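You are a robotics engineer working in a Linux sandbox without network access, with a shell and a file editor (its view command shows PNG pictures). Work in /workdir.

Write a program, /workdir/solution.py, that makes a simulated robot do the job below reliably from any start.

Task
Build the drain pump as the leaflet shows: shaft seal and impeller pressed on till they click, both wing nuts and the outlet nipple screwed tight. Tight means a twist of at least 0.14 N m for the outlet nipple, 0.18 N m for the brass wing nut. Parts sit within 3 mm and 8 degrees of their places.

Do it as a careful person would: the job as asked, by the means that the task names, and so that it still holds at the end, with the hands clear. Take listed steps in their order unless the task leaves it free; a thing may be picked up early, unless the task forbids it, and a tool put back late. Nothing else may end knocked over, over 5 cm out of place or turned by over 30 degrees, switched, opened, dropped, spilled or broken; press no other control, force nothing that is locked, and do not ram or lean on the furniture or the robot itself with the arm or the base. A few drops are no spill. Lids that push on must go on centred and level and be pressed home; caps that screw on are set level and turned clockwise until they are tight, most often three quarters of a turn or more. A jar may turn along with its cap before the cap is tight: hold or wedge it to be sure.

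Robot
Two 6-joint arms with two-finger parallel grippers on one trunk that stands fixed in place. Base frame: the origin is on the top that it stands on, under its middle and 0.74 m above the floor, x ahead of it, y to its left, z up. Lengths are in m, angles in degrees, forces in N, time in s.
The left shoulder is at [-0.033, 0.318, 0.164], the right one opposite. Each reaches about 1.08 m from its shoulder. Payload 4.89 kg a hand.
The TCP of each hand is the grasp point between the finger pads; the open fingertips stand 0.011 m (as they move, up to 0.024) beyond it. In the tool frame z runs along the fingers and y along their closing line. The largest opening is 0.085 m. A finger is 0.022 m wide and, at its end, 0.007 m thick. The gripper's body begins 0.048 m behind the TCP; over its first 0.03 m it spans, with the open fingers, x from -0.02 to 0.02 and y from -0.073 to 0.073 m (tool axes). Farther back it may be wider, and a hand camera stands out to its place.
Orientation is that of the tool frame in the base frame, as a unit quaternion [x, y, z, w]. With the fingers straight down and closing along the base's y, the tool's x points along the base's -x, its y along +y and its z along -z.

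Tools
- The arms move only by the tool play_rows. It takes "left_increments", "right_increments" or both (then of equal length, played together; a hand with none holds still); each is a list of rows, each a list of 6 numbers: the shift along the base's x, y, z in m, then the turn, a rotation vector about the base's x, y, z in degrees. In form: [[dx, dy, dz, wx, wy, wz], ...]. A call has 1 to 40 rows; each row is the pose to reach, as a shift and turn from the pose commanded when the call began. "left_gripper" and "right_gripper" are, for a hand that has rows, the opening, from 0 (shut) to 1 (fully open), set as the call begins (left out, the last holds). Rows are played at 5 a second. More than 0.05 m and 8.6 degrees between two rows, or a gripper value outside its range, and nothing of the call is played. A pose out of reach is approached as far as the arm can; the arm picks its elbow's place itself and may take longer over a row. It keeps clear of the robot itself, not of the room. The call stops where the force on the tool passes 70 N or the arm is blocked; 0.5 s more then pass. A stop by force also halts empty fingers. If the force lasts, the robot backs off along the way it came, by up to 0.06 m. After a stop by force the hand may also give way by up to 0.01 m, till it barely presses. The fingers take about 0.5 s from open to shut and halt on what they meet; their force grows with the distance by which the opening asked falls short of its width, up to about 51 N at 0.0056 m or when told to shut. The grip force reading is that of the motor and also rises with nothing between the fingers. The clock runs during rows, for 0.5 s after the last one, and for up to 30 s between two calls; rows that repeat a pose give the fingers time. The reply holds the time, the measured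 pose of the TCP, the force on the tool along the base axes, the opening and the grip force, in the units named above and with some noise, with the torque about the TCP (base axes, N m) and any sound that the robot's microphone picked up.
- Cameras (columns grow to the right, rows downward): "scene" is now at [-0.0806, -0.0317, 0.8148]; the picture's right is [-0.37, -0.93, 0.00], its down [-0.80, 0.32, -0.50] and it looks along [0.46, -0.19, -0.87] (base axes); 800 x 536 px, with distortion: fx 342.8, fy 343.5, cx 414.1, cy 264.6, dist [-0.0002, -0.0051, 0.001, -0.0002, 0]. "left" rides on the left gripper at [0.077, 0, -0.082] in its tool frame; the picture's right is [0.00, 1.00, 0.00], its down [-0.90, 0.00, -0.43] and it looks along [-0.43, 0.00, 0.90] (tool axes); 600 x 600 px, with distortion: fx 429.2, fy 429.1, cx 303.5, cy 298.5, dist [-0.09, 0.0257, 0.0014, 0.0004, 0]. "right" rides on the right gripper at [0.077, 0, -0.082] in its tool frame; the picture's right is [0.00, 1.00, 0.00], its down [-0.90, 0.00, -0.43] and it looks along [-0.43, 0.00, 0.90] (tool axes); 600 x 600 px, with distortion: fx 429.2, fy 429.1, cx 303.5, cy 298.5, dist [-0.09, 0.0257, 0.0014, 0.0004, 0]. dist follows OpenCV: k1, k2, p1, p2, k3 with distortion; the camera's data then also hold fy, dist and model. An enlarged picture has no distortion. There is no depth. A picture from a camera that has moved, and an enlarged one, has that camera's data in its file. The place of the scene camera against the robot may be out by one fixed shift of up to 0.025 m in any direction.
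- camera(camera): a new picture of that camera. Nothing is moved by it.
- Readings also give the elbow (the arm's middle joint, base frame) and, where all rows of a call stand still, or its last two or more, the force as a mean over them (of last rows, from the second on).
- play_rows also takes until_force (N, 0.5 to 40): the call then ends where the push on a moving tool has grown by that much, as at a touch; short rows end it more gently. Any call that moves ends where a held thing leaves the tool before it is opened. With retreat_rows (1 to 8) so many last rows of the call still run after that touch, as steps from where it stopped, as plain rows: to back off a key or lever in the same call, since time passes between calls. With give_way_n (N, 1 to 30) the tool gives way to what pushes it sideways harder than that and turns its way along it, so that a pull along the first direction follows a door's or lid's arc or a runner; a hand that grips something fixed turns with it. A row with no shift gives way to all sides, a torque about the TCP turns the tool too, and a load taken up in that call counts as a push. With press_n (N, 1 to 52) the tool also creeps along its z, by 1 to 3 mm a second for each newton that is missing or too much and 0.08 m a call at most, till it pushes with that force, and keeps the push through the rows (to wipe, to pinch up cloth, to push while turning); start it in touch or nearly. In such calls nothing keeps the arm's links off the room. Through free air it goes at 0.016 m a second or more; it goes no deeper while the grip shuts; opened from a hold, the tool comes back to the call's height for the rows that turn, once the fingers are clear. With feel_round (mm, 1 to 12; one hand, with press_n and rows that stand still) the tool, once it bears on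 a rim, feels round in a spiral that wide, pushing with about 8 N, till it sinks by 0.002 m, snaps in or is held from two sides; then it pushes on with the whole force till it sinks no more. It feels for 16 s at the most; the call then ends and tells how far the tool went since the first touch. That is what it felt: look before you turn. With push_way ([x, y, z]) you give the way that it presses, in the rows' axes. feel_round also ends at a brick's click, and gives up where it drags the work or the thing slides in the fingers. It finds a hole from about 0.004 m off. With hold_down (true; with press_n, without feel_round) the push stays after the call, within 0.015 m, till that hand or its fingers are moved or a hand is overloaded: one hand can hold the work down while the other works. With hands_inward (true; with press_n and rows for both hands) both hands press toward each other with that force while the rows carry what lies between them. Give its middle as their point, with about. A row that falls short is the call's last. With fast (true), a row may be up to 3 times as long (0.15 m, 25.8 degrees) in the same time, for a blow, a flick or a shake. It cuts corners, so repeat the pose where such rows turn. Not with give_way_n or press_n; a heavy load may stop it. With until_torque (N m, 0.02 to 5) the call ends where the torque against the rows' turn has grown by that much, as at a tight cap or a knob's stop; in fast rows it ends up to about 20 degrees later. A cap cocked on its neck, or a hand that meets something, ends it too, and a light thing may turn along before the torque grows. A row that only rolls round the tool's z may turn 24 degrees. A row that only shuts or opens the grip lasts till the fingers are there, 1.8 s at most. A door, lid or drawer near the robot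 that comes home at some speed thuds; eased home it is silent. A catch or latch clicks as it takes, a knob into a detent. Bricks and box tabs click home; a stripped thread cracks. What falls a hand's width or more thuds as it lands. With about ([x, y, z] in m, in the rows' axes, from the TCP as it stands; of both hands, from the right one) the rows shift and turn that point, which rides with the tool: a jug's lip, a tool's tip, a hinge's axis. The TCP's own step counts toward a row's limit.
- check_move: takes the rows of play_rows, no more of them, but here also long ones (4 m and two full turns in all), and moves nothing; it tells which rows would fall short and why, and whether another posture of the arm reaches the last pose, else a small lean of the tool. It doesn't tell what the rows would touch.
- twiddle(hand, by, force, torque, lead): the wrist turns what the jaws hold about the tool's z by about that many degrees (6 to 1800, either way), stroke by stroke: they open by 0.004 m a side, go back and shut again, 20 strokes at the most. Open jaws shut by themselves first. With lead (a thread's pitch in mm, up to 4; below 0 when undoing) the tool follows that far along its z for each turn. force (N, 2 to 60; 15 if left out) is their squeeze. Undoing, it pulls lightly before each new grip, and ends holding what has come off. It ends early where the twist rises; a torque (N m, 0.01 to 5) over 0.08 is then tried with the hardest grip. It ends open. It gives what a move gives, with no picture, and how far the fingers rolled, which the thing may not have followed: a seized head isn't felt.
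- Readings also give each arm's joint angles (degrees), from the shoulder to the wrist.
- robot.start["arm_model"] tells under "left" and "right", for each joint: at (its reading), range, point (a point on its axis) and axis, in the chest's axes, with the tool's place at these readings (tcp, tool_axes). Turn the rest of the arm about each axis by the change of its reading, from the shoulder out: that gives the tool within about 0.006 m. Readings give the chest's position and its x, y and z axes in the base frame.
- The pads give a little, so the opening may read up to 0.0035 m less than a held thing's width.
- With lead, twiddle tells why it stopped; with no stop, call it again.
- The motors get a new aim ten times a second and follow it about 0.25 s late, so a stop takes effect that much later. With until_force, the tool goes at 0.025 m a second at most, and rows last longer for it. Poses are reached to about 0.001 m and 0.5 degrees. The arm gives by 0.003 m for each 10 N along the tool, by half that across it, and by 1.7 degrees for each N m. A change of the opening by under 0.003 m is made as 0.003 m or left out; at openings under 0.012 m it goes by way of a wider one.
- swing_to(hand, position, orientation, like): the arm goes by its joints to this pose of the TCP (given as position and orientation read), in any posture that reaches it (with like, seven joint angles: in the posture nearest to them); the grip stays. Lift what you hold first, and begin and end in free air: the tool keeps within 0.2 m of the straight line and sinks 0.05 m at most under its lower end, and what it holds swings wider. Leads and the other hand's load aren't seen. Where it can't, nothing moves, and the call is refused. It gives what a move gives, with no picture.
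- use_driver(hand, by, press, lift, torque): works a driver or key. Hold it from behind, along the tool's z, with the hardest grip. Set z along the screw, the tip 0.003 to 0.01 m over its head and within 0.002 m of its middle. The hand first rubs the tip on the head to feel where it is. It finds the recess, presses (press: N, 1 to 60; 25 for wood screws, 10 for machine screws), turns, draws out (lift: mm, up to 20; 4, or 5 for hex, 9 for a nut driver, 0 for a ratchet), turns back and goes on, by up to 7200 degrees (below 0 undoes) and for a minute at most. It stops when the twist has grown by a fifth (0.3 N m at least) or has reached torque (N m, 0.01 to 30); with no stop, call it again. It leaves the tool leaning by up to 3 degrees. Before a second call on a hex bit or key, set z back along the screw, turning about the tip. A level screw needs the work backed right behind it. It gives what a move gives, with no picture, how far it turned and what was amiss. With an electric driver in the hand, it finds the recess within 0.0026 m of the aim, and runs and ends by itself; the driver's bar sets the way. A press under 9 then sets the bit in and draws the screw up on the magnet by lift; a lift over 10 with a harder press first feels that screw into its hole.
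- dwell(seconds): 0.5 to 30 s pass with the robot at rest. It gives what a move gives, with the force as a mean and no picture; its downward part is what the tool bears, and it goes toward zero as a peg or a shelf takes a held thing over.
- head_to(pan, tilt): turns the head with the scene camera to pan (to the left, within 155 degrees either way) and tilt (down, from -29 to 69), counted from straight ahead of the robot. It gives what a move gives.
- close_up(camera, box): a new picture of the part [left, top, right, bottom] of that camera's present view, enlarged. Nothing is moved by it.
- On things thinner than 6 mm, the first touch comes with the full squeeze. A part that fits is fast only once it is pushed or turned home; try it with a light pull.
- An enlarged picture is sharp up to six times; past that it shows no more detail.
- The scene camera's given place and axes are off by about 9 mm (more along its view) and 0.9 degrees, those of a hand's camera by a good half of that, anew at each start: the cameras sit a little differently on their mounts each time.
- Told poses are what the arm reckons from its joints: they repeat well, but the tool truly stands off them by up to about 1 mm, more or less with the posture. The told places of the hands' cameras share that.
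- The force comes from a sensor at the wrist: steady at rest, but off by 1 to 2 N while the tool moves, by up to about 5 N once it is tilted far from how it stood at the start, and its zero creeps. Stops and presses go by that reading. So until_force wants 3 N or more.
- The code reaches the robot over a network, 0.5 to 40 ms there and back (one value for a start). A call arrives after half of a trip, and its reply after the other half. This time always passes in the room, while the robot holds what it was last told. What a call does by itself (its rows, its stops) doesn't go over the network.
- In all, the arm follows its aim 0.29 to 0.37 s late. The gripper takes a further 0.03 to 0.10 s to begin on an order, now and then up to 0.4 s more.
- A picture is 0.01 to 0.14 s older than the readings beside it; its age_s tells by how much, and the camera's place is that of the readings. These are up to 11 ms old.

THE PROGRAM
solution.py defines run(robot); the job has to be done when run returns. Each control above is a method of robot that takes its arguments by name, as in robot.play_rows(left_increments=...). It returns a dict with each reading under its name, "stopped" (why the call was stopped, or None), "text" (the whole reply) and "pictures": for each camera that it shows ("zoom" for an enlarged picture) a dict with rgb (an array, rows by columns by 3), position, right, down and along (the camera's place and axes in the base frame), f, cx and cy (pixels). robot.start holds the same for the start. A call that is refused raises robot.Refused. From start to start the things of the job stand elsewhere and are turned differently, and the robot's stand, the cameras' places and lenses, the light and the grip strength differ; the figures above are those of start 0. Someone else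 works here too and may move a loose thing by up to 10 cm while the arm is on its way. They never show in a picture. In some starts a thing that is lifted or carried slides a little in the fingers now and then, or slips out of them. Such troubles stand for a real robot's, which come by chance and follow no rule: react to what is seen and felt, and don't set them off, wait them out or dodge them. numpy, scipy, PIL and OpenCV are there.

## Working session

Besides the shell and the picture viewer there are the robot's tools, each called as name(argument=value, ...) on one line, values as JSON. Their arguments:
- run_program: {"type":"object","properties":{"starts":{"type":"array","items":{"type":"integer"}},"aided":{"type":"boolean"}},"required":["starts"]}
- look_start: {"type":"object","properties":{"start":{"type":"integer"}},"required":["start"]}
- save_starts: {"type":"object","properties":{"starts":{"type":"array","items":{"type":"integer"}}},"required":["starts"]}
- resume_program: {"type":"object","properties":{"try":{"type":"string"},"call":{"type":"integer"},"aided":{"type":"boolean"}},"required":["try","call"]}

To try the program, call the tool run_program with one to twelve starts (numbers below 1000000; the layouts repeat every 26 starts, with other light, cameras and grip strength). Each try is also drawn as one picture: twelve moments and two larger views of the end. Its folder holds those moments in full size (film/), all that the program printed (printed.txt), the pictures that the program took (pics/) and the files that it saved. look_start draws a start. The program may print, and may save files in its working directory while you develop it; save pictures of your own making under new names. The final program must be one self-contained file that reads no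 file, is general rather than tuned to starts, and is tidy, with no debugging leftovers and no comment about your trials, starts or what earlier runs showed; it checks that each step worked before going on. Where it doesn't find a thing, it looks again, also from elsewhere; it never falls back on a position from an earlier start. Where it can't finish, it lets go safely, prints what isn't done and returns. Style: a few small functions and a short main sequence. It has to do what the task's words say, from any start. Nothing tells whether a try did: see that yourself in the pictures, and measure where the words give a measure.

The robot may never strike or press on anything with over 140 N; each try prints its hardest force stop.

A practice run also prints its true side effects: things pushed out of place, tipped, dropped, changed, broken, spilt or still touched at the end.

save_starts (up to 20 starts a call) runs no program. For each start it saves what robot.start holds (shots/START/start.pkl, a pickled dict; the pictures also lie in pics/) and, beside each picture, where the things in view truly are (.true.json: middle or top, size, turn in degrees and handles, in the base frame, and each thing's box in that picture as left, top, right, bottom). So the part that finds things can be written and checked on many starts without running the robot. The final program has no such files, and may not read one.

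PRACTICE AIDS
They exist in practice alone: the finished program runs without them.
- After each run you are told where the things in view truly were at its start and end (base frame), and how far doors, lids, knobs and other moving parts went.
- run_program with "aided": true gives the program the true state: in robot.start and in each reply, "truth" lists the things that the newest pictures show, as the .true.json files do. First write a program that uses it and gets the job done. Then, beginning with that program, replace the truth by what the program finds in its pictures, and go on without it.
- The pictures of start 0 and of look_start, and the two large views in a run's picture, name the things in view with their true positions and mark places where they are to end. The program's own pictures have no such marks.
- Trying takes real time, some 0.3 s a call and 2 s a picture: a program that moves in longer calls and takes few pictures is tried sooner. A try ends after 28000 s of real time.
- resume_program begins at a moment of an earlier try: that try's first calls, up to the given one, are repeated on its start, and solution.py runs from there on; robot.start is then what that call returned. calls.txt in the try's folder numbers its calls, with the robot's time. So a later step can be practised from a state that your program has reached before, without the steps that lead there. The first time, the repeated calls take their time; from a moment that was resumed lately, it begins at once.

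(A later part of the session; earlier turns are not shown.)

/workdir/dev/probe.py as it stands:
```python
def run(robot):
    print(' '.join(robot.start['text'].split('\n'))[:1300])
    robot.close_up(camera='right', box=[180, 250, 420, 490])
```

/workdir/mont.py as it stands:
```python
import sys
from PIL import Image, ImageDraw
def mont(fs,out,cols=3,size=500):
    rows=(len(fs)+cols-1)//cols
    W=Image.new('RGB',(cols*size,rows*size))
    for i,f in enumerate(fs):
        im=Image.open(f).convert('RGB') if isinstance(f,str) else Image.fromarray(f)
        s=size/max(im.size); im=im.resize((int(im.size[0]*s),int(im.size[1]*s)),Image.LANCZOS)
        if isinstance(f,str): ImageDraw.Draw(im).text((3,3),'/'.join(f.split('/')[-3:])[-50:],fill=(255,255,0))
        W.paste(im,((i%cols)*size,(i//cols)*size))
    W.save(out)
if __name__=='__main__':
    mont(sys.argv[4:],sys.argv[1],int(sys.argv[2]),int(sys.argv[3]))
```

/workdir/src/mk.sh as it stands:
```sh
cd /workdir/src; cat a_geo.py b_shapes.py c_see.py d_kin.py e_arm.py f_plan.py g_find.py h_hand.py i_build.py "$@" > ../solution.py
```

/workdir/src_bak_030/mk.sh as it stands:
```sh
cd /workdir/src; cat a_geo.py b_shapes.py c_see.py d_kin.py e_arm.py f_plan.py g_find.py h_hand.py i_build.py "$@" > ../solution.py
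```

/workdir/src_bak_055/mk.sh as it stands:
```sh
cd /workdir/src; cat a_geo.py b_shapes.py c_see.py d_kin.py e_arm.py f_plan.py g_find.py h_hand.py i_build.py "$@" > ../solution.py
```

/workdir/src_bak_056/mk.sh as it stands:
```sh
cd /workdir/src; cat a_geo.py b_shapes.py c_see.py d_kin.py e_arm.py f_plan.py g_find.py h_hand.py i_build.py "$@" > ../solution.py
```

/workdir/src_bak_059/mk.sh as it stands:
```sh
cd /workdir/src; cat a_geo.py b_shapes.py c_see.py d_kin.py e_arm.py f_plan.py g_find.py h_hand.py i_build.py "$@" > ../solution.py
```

resume_program(try="059_start118", call=293)

```text
start 118: the program ran to its end; ended at 480 s after 1 calls; force stops 1, the hardest at 70 N; side effects: pump nut1 is still touched; picture: runs/063_start118/film.png
truly, at the start (base frame, m): drain pump motor middle [0.379, -0.487, 0.056], turned -21.0 degrees; sealing ring middle [0.087, -0.075, 0.022], turned -63.0 degrees; pump housing middle [0.706, -0.511, 0.029], turned 172.0 degrees; check ball middle [0.131, -0.274, 0.008], turned -134.0 degrees; shaft seal middle [0.23, -0.141, 0.006], turned 83.0 degrees; impeller middle [0.278, -0.351, 0.007], turned 1.0 degrees; brass wing nut middle [0.336, -0.316, 0.009], turned 177.0 degrees; brass wing nut middle [0.433, -0.71, 0.009], turned 122.0 degrees; outlet nipple middle [0.544, -0.532, 0.02], turned 144.0 degrees; leaflet middle [0.491, -0.151, 0.133], turned -44.0 degrees
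truly, at the end (base frame, m): drain pump motor middle [0.428, -0.518, 0.056], turned -53.0 degrees; sealing ring middle [0.429, -0.518, 0.069], turned 37.0 degrees; pump housing middle [0.411, -0.532, 0.1], turned -53.0 degrees; check ball middle [0.131, -0.274, 0.008], turned -134.0 degrees; brass wing nut middle [0.397, -0.477, 0.113], turned -161.0 degrees; brass wing nut middle [0.46, -0.56, 0.12], turned -91.0 degrees; outlet nipple middle [0.544, -0.532, 0.02], turned 144.0 degrees; leaflet middle [0.491, -0.151, 0.133], turned -44.0 degrees
clock: 480.4 left_position: [0.5595, -0.0358, 0.3895] left_orientation: [0.0, 1.0, 0.0, 0.0] left_wrist_force: [-0.7, 0.0, -0.3] left_ft_torque: [-0.02, -0.12, -0.01] left_width: 0.0853 left_grip_force: 0.0 left_joint angles: [30.9, 25.0, 0.0, 52.8, 77.8, 90.0, 30.9] left_elbow: [0.2109, 0.322, 0.5489] right_position: [0.4621, -0.5656, 0.1282] right_orientation: [0.817, -0.576, -0.002, -0.008] right_wrist_force: [-4.4, 2.4, -1.5] right_ft_torque: [0.08, 0.14, 0.04] right_width: 0.014 right_grip_force: 42.4 right_joint angles: [-38.7, -2.7, 0.0, 126.4, 123.4, 89.1, -148.4] right_elbow: [0.0489, -0.4019, 0.589] right joints allow a turn about the tool's z of: [320.0, -20.0] chest position: [-0.0002, -0.0, 0.1641] chest axes: [[1.0, 0.0, 0.0], [0.0, 1.0, 0.0], [0.0, 0.0, 1.0]] head pan, tilt: [-20.0, 68.7] stops so far: 1, the hardest at 70 N stopped in row 6 (right hand): the force on the tool passed its limit at 70 N (the readings are from after the stop); the commanded pose is now the measured one
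```

```bash
cd /workdir && sh src/mk.sh && wc -l solution.py
```

```text
2108 solution.py
```

```bash
cd /workdir && cp dev/probe.py solution.py
```

```text
(no output)
```

resume_program(try="059_start118", call=292)

```text
start 118: the program ran to its end; ended at 479 s after 1 calls; force stops 0; side effects: pump nut1 is still touched; picture: runs/064_start118/film.png
truly, at the start (base frame, m): drain pump motor middle [0.379, -0.487, 0.056], turned -21.0 degrees; sealing ring middle [0.087, -0.075, 0.022], turned -63.0 degrees; pump housing middle [0.706, -0.511, 0.029], turned 172.0 degrees; check ball middle [0.131, -0.274, 0.008], turned -134.0 degrees; shaft seal middle [0.23, -0.141, 0.006], turned 83.0 degrees; impeller middle [0.278, -0.351, 0.007], turned 1.0 degrees; brass wing nut middle [0.336, -0.316, 0.009], turned 177.0 degrees; brass wing nut middle [0.433, -0.71, 0.009], turned 122.0 degrees; outlet nipple middle [0.544, -0.532, 0.02], turned 144.0 degrees; leaflet middle [0.491, -0.151, 0.133], turned -44.0 degrees
truly, at the end (base frame, m): drain pump motor middle [0.382, -0.494, 0.068], turned -27.0 degrees; sealing ring middle [0.381, -0.493, 0.081], turned 62.0 degrees; pump housing middle [0.365, -0.509, 0.112], turned -27.0 degrees; check ball middle [0.131, -0.274, 0.008], turned -134.0 degrees; brass wing nut middle [0.417, -0.511, 0.139], turned -74.0 degrees; outlet nipple middle [0.544, -0.532, 0.02], turned 144.0 degrees; leaflet middle [0.491, -0.151, 0.133], turned -44.0 degrees
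clock: 478.7 left_position: [0.5594, -0.0358, 0.3894] left_orientation: [0.0, 1.0, 0.0, 0.0] left_wrist_force: [-0.1, -0.3, -0.5] left_ft_torque: [0.04, -0.03, 0.0] left_width: 0.0853 left_grip_force: 0.0 left_joint angles: [30.9, 25.0, 0.0, 52.9, 77.9, 90.0, 30.9] left_elbow: [0.2099, 0.322, 0.5489] right_position: [0.4178, -0.5126, 0.1571] right_orientation: [0.882, -0.472, 0.001, -0.004] right_wrist_force: [-1.4, -0.2, -9.7] right_ft_torque: [0.16, -0.2, 0.05] right_width: 0.0143 right_grip_force: 42.3 right_joint angles: [-36.1, -14.6, 0.0, 131.3, 116.7, 89.5, -159.8] right_elbow: [-0.0221, -0.3509, 0.575] right joints allow a turn about the tool's z of: [330.0, -10.0] chest position: [-0.0002, -0.0, 0.1641] chest axes: [[1.0, 0.0, -0.0001], [0.0, 1.0, 0.0002], [0.0001, -0.0002, 1.0]] head pan, tilt: [-20.0, 68.7]
```

```bash
cd /workdir && sh src/mk.sh && wc -l solution.py; ls runs/06[234]_start118/pics | tail -20; python mont.py /tmp/m.png 3 520 $(for r in 062 064 063; do ls runs/${r}_start118/pics/*zoom.png | tail -1; done)
```

```text
2108 solution.py
runs/062_start118/pics:
332_zoom.json
332_zoom.png

runs/063_start118/pics:
335_zoom.json
335_zoom.png

runs/064_start118/pics:
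334_zoom.json
334_zoom.png
```

View /tmp/m.png

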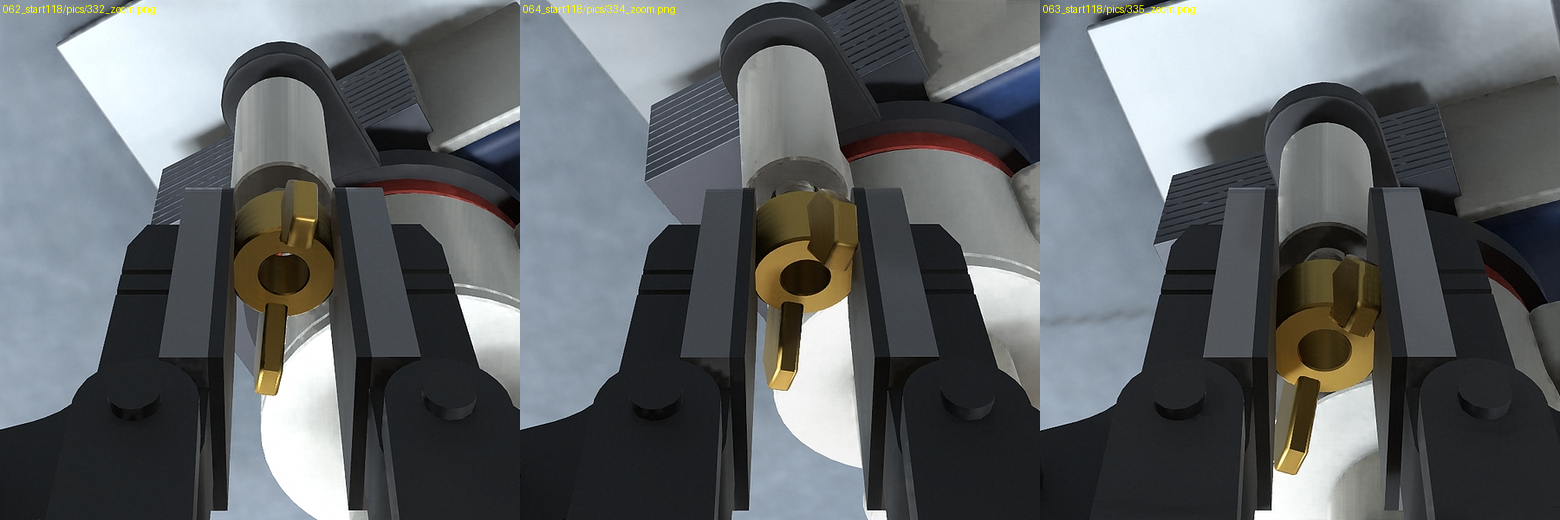

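```bash
cd /workdir && cat runs/056_start108/printed.txt; cat runs/058_start108/printed.txt | tail -30; grep -l "did not catch\|does not go down" runs/0[345]*/printed.txt | while read f; do echo $f; grep "did not catch\|does not go down" $f; done
```

```text
Setback: the nut did not catch its thread.
The pump is built.
END t=1130 pics=159 cpu=111 ['5:the impeller slipped from the fingers', '15:the nipple was not under the hand', '15:the nipple was not where it had been seen']
runs/030_start27/printed.txt
Gave up: the nipple was not where it had been seen. Not done: start the nipple; run the nipple down; tighten the nipple. END t=964 pics=173 cpu=131 ['8:the housing was not under the hand', '8:the housing was not where it had been seen', '15:the nipple did not catch its thread', '15:the nipple was not where it had been seen', '15:the right hand did not get where it should', '15:the nipple was not where it had been seen', '15:the nipple was not where it had been seen']
runs/036_start55/printed.txt
END t=1115 pics=162 cpu=68 ['3:the seal does not go down to its seat']
runs/036_start57/printed.txt
END t=1104 pics=170 cpu=67 ['3:the seal does not go down to its seat', '5:the impeller was not under the hand', '5:the impeller was not where it had been seen']
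runs/036_start62/printed.txt
END t=1165 pics=189 cpu=61 ['3:the seal does not go down to its seat', '8:the housing sits askew in the fingers']
runs/055_start90/printed.txt
END t=1070 pics=170 cpu=95 ['3:the seal does not go down to its seat', '3:the seal was not under the hand', '3:the seal was not where it had been seen']
runs/056_start108/printed.txt
Setback: the nut did not catch its thread.
runs/059_start112/printed.txt
Setback: the impeller does not go down to its seat.
runs/059_start118/printed.txt
Setback: the nut does not go down to its seat.
```

```bash
cd /workdir && cat runs/059_start114/printed.txt; cat dev/pp.py; cat src/y.py; cat src/mk.sh; cat dev/fk.sh dev/fks.sh
```

```text
Setback: the right hand did not get where it should.
Setback: the right hand did not get where it should.
Setback: neither hand can move the nut.
Setback: a move of the right arm was refused.
Setback: a move of the right arm was refused.
Setback: a move of the right arm was refused.
Setback: a move of the right arm was refused.
The pump is built.
"""pp.py RUN t0 t1 [cols size]: montage of the pictures taken between two times"""
import sys,glob,json; sys.path.insert(0,'/workdir')
from PIL import Image,ImageDraw
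import numpy as np, mont
d='/workdir/runs/'+sys.argv[1]; t0,t1=map(float,sys.argv[2:4])
C=[(int(l.split()[0]),float(l.split()[1])) for l in open(d+'/calls.txt') if 'close_up' in l]
F=sorted(glob.glob(d+'/pics/*_zoom.png'),key=lambda f:int(f.split('/')[-1].split('_')[0]))
ims=[]
for (n,t),f in zip(C[-len(F):],F):
    if t0<=t<=t1:
        j=json.load(open(f[:-3]+'json')); im=Image.open(f).convert('RGB').resize((400,400)); s='#%d t=%.0f %s'%(n,t,np.round(j['position'],3))
        ImageDraw.Draw(im).text((3,3),s,fill=(255,255,0),font_size=18); ims.append(np.array(im)); print(s,f.split('/')[-1][:4],end=' | ')
mont.mont(ims,'/tmp/m.png',int(sys.argv[4]) if sys.argv[4:] else 5,int(sys.argv[5]) if sys.argv[5:] else 300)

import os,sys
RESUME=None
VERBOSE=True
def _wrap(name,show):
    f=globals()[name]
    def g(*a,**k):
        o=f(*a,**k); s=show(o,*a,**k)
        if s: print(s)
        return o
    globals()[name]=g
_S={'n':0}
def _shot(view,*things,tag=''):
    _S['n']+=1; n='o%03d_%s'%(_S['n'],tag); overlay(view,*things,name=n)
    pickle.dump(([dict({k:x for k,x in v.__dict__.items() if k not in('rgb','tones','fields','screens')},screens=[_flat(t,{}) for t in v.screens]) for v in _S['fit'][0]],_flat(things[0],{})),open(n+'.pkl','wb')); return n
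_look=Bench.look
def look(self,*a):
    v=_look(self,*a); v.call=self.robot.n-_S.get('base',0); _S['view']=v; return v
Bench.look=look
_fit=fit
def fit(views,thing,*a,**k):
    o=_fit(views,thing,*a,**k); _S['share']=o; _S['fit']=(views,thing.at(thing.pose)); return o
def _last(tag):
    v,t=_S['fit']; return '%s share %.2f %s'%(P(t.pose),_S['share'],_shot(v[0] if tag=='pump' else v[-1],t,tag=tag))
def _accepted(o,thing,twin,needs=0):
    v=_S['fit'][0]; _S['fit']=(v,twin); _S['share']=twin.score
    return '   track %s %s %s'%(thing.name,o,_last('pump' if len(v)==2 and thing.name=='motor' else thing.name))
_wrap('accept',_accepted)
_wrap('measure_hold',lambda o,b,arm:'   holds %s %s %s hold %s'%(arm.held.name,o,_last('held'),P(inv(arm.hold)@DOWN)))
def _red(o,b):
    _S['fit']=([_S['view']],Thing(KINDS['ring'],on_pump(b,RING_SEAT))); _S['share']=o; return '   red '+_last('red')
_wrap('red_on_seat',_red)
_wrap('align',lambda o,views,thing:'   align %s %d views %s mount %s'%(thing.name,len(views),_last('cal'),np.round(views[0].mount*[1e3,1e3,1e3,1,1,1],2)))
def _tumbled(o,view,kind,point):
    _S['fit']=([view],o); _S['share']=o.score; return '   tumbled %s at %s %s'%(kind.name,np.round(point*1000),_last('tum'))
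_wrap('tumbled',_tumbled)
_wrap('resting_places',lambda o,b,v,kind:'   lumps %s call %d: %s'%(kind.name,v.call,np.round(np.array(o)*1000).astype(int).tolist()[:10]))
_play=Arm.play
def play(self,rows,width=None,**o):
    p0=self.pose
    try: r=_play(self,rows,width,**o)
    except Trouble: say(self,'SLIP'); raise
    st=[f.name for f in traceback.extract_stack()[:-1] if f.name not in('shift','line','lift','play','g','<lambda>','<genexpr>')]
    if r or st[-1] not in ('grip','upward_force','follow','go_straight') or self.held and not self.holding: say(self,self.hand[0]+':'+st[-1][:9])
    if st[-1]=='follow' and (r or not alike(self.pose,displaced(p0,np.asarray(rows)[-1]),0.01,5)):
        print('   HELD UP',self.hand,'#%d'%self.robot.n,'goal',P(displaced(p0,np.asarray(rows)[-1])),'at',P(self.pose),self.joints,len(rows),self.reply['text'][:330].replace('\n',' '))
        pickle.dump((self.hand,p0,np.asarray(rows),{k:v for k,v in self.reply.items() if k!='pictures'}),open('held%03d.pkl'%self.robot.n,'wb'))
    return r
Arm.play=play
_attempt=attempt
_wrap('enter',lambda o,b,t:'   seen %s %s doubt %.3f score %.2f'%(t.name,P(t.pose),t.doubt,t.score) if t.name=='motor' or t.doubt<.02 and _S.get('k',0)>1 else None)
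_expect=Arm.expect
def expect(self,goal):
    try: _expect(self,goal)
    except Trouble: print('   MISS',P(goal),self.joints,self.reply['text'][:420]); raise
Arm.expect=expect
def _state(bench):
    d=dict(bench.__dict__); d.pop('robot'); d['builder'],d['helper']=({k:v for k,v in a.__dict__.items() if k!='robot'} for a in (bench.builder,bench.helper))
    for a in ('builder','helper'): d[a]['reply']={k:v for k,v in d[a]['reply'].items() if k!='pictures'}
    return d
class _Pk(pickle.Pickler):
    def persistent_id(s,o): return o.__name__ if isinstance(o,type) and o in (Thing,Shape,Kind) else None
    def reducer_override(s,o): return NotImplemented
def _flat(o,memo):
    if id(o) in memo: return memo[id(o)]
    if isinstance(o,Kind): return ('@Kind',[_flat(x,memo) for x in o])
    if isinstance(o,(Thing,Shape)):
        memo[id(o)]=r=['@'+type(o).__name__,{}]; r[1].update({k:_flat(v,memo) for k,v in o.__dict__.items()}); return r
    if isinstance(o,dict): return {k:_flat(v,memo) for k,v in o.items()}
    if isinstance(o,list): return [_flat(v,memo) for v in o]
    return o
def _unflat(o,memo):
    if id(o) in memo: return memo[id(o)]
    if isinstance(o,tuple) and len(o)==2 and isinstance(o[0],str) and o[0]=='@Kind':
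        v=[_unflat(x,memo) for x in o[1]]; k=KINDS[v[0]]
        if len(v[1].edges)==len(k.shape.edges) and len(v[1].solids)==len(k.shape.solids): return k
        return k._replace(shape=v[1],circles=v[3],skin=v[4],tint=GREY if tuple(v[5])==GREY else v[5])
    if isinstance(o,list) and o and isinstance(o[0],str) and o[0][:1]=='@':
        memo[id(o)]=r=object.__new__({'@Thing':Thing,'@Shape':Shape}[o[0]]); r.__dict__.update({k:_unflat(v,memo) for k,v in o[1].items()}); return r
    if isinstance(o,dict): return {k:_unflat(v,memo) for k,v in o.items()}
    if isinstance(o,list): return [_unflat(v,memo) for v in o]
    return o
def attempt(bench,step,*d):
    k=_S['k']=_S.get('k',-1)+1
    if RESUME and k<RESUME[1]: return
    if RESUME and k==RESUME[1]:
        import glob
        s=_unflat(pickle.load(open(glob.glob('/workdir/runs/%s*/state%02d.pkl'%RESUME)[0],'rb')),{}); bench.robot.n=s.pop('n')
        for a in ('builder','helper'): getattr(bench,a).__dict__.update(s.pop(a))
        bench.__dict__.update(s); bench.lost|=s.get('dropped',set())
        for t in bench.things:
            if t is not bench.pump: t.kind=KINDS[t.name]; t.shape=t.kind.shape
    else:
        if k: bench.builder.play(np.zeros((1,6)))
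        pickle.dump(_flat(dict(_state(bench),n=bench.robot.n),{}),open('state%02d.pkl'%k,'wb'))
    print('STEP %d %s call %d t=%.0f cpu=%.0f'%(k,STEPS[k][0],bench.robot.n,bench.robot.t,time.process_time()))
    def w(bench,*d):
        try: return step(bench,*d)
        except Trouble as e:
            _S.setdefault('troubles',[]).append('%d:%s'%(k,e)); print('TROUBLE',e,[f.name for f in traceback.extract_tb(e.__traceback__)][1:]); raise
    _attempt(bench,w,*d)
    if k==1: inventory(bench)
_run=run
def run(robot):
    robot=Spy(robot); out=sys.stdout; sys.stdout=open('log.txt','w',buffering=1)
    try: _run(robot)
    except Exception: _S.setdefault('troubles',[]).append('CRASH '+traceback.format_exc()[-700:]); traceback.print_exc(file=sys.stdout)
    sys.stdout=out
    print(*[l.strip()[:200] for l in open('log.txt') if l.startswith('Gave')],'END t=%.0f pics=%d cpu=%.0f'%(robot.t,robot.pics,time.process_time()),_S.get('troubles',''))
cd /workdir/src; cat a_geo.py b_shapes.py c_see.py d_kin.py e_arm.py f_plan.py g_find.py h_hand.py i_build.py "$@" > ../solution.py
cd /workdir; export OMP_NUM_THREADS=1 OPENBLAS_NUM_THREADS=1
echo ${@:-$(seq 0 25)} | tr ' ' '\n' | xargs -P2 -I{} sh -c 'timeout 600 python3 dev/fake.py {} > fake/{}.txt 2>&1'
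for s in ${@:-$(seq 0 25)}; do cat fake/$s.txt; done
cd /workdir; sh dev/fk.sh "$@" > fake/all.txt 2>&1
python3 - <<'P'
import re
t=open('/workdir/fake/all.txt').read()
for b in re.split(r'(?m)^(?=L\d+ )',t)[1:]:
    h=b.split('\n')[0]; print(' '.join(h.split()[:4]),h[h.rfind('} {')+2:],'|',' '.join('%s:%s%s'%(n,a[0],x) for n,a,x in re.findall(r'take (\w+) by (\w+) tilt (\d+)',b)),'|',*sorted(set(re.findall(r'(?:TROUBLE|Gave|CRASH)[^;\n]{0,70}',b))), b[-300:] if 'CRASH' in b else '')
P
```

```bash
cd /workdir && python - <<'E'
for r in ('056_start108',):
    L=[l.split() for l in open(f'runs/{r}/calls.txt')]
    T=[float(l[1]) for l in L]
    for i in range(1,len(L)):
        if 8.0<T[i]-T[i-1]<9 and L[i][3]=='play_rows':
            print(r,' '.join('%s:%s%.1f'%(L[j][0],L[j][3][0],T[j]-T[j-1]) for j in range(i-6,i+22)),'t=',T[i]);print()
L=[l.split() for l in open(f'runs/059_start114/calls.txt')]
T=[float(l[1]) for l in L]
print(len(L), set(l[3] for l in L), [l for l in L if len(l)>4][:10])
print(' '.join('%s:%s%.1f'%(L[j][0],L[j][3][0],T[j]-T[j-1])+('[%d]'%T[j] if j%20==0 else '') for j in range(1,len(L)) if 180<j<420))
E
```

```text
056_start108 46:p1.7 47:c0.1 48:c0.1 49:c0.0 50:p1.4 51:p1.5 52:p8.9 53:p1.0 54:p1.4 55:p1.5 56:p1.9 57:p1.2 58:c0.0 59:c0.1 60:p1.8 61:p2.2 62:p2.3 63:p2.3 64:p1.5 65:p2.5 66:p2.7 67:c0.0 68:c0.2 69:p2.0 70:c0.0 71:p1.9 72:p1.1 73:p1.5 t= 106.0

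056_start108 237:c0.0 238:c0.1 239:c0.1 240:p1.5 241:p1.3 242:p2.6 243:p8.5 244:p1.0 245:p1.3 246:p1.1 247:p1.3 248:p1.1 249:p1.3 250:p1.1 251:p1.3 252:p1.5 253:p4.5 254:c0.0 255:p1.1 256:p2.1 257:p1.5 258:p1.9 259:p3.1 260:p1.1 261:p2.2 262:c0.0 263:c0.0 264:p1.9 t= 379.4

056_start108 277:c0.0 278:c0.1 279:c0.0 280:p1.5 281:p1.3 282:p1.5 283:p8.5 284:p1.1 285:p1.3 286:p1.1 287:p1.3 288:p1.1 289:p1.5 290:p1.9 291:p1.1 292:p3.5 293:p3.5 294:c0.1 295:c0.0 296:c0.9 297:p2.4 298:p1.1 299:p3.9 300:p3.5 301:p3.9 302:p3.1 303:p3.9 304:p3.5 t= 442.0

056_start108 336:c0.0 337:c0.1 338:c0.0 339:p1.5 340:p1.3 341:p1.5 342:p8.5 343:p1.1 344:p1.3 345:p1.0 346:p1.3 347:p1.1 348:p1.5 349:p1.9 350:p1.1 351:p3.6 352:p3.4 353:c0.1 354:c0.0 355:c0.7 356:p2.4 357:p1.1 358:p3.7 359:p3.1 360:p3.9 361:p3.1 362:p3.9 363:p3.3 t= 565.7

056_start108 594:c0.1 595:c0.0 596:c0.1 597:p1.5 598:p1.3 599:p1.5 600:p8.5 601:p1.1 602:p1.3 603:p1.1 604:p1.3 605:p1.1 606:p1.5 607:p1.9 608:p4.5 609:p4.5 610:c0.1 611:c0.0 612:c0.8 613:p3.0 614:p1.1 615:p3.7 616:p3.5 617:p3.6 618:p3.1 619:p3.3 620:p1.5 621:p1.5 t= 948.5

803 {'play_rows', 'head_to', 'close_up'} []
182:p1.1 183:p2.1 184:p1.4 185:p1.9 186:p2.1 187:p2.3 188:p4.4 189:c0.1 190:c0.0 191:p2.8 192:c0.1 193:p1.2 194:p0.9 195:p2.7 196:p1.0 197:p2.3 198:c0.1 199:c0.0 200:p3.0 201:c0.0[303] 202:p1.2 203:p1.0 204:p2.9 205:p1.0 206:p2.3 207:c0.1 208:c0.0 209:p2.8 210:c0.1 211:p2.3 212:p1.1 213:p1.4 214:p1.5 215:c0.0 216:p1.7 217:p3.3 218:c0.0 219:c0.1 220:c0.1 221:p1.5[327] 222:c0.1 223:c0.1 224:c0.0 225:p1.3 226:p5.3 227:p1.9 228:p1.9 229:p1.9 230:p1.0 231:p3.3 232:c0.0 233:p8.9 234:c0.1 235:c0.1 236:p2.2 237:p2.9 238:c0.0 239:p5.8 240:p1.0 241:p1.5[366] 242:p1.5 243:c0.0 244:p2.0 245:p3.1 246:c0.1 247:p1.1 248:p2.0 249:p1.4 250:p1.9 251:p2.4 252:p2.7 253:c0.0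 254:c0.0 255:p1.8 256:c0.0 257:p2.0 258:p1.1 259:p1.4 260:p1.5 261:c0.0[392] 262:p4.2 263:c0.0 264:c0.1 265:c0.1 266:p1.9 267:c0.1 268:c0.0 269:c0.1 270:p1.4 271:p1.3 272:p1.6 273:p8.4 274:p1.1 275:p1.2 276:p1.1 277:p1.3 278:p1.0 279:p1.5 280:p1.8 281:p1.1[422] 282:p3.5 283:p3.5 284:c0.0 285:c0.1 286:c0.7 287:p2.4 288:p1.0 289:p3.9 290:p3.1 291:p3.6 292:p3.1 293:p3.8 294:p3.1 295:p3.9 296:p3.0 297:p3.9 298:p3.2 299:p3.7 300:p3.1 301:p3.6[478] 302:p3.1 303:p3.8 304:p3.1 305:p3.5 306:p1.4 307:p1.5 308:p6.1 309:p1.0 310:p4.1 311:c0.1 312:c0.0 313:p2.7 314:p2.1 315:c0.0 316:p2.4 317:p1.1 318:p1.4 319:p1.5 320:c0.0 321:p1.9[519] 322:p1.5 323:p11.7 324:p17.3 325:p16.6 326:p2.1 327:p1.6 328:p3.3 329:p3.1 330:c0.0 331:p1.1 332:p2.0 333:p1.5 334:p1.9 335:p4.2 336:p1.1 337:p3.4 338:p3.3 339:c0.0 340:c0.0 341:p1.8[596] 342:c0.0 343:p2.0 344:p1.1 345:p1.4 346:p1.5 347:c0.0 348:p4.2 349:p3.6 350:c0.1 351:c0.0 352:c0.1 353:p2.1 354:c0.1 355:c0.1 356:c0.0 357:p1.5 358:p1.2 359:p1.5 360:p8.4 361:p1.1[626] 362:p1.3 363:p1.0 364:p1.3 365:p1.0 366:p1.5 367:p1.8 368:p1.1 369:p3.5 370:p3.5 371:c0.0 372:c0.1 373:c0.6 374:p2.4 375:p1.1 376:p3.8 377:p3.1 378:p3.8 379:p3.5 380:p3.7 381:p3.2[668] 382:p3.7 383:p3.1 384:p3.8 385:p3.5 386:p3.9 387:p3.5 388:p3.7 389:p3.1 390:p3.8 391:p3.5 392:p3.5 393:p1.9 394:p1.4 395:p1.1 396:p3.5 397:p3.5 398:c0.0 399:c0.1 400:c0.9 401:p2.6[722] 402:p1.0 403:p1.3 404:p1.7 405:p1.0 406:p1.3 407:p1.2 408:p1.3 409:p1.3 410:p1.2 411:p1.3 412:p1.3 413:p1.2 414:p1.3 415:p1.2 416:p1.3 417:p1.2 418:p1.3 419:p1.3 420:p1.2
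```

```bash
cd /workdir && python dev/pp.py 056_start108 355 396 4 400; cp /tmp/m.png /tmp/m1.png; echo; python dev/pp.py 059_start114 495 600 5 330
```

```text
#230 t=355 [0.147 0.078 0.133] 263_ | #233 t=362 [ 0.3  -0.01  0.25] 267_ | #234 t=363 [ 0.3  -0.01  0.25] 268_ | #235 t=363 [ 0.3  -0.01  0.25] 269_ | #237 t=365 [0.291 0.008 0.234] 271_ | #238 t=365 [0.291 0.008 0.234] 272_ | #239 t=366 [0.291 0.008 0.234] 273_ | #254 t=395 [0.008 0.277 0.132] 289_ | 
#311 t=506 [0.12  0.258 0.203] 353_ | #312 t=506 [0.12  0.258 0.203] 354_ | #315 t=511 [0.082 0.269 0.163] 357_ | #320 t=517 [0.076 0.272 0.157] 362_ | #330 t=576 [ 0.186 -0.117  0.166] 378_ | #339 t=595 [ 0.095 -0.137  0.198] 388_ | #340 t=595 [ 0.095 -0.137  0.198] 389_ | #342 t=597 [ 0.094 -0.137  0.131] 391_ | 
```

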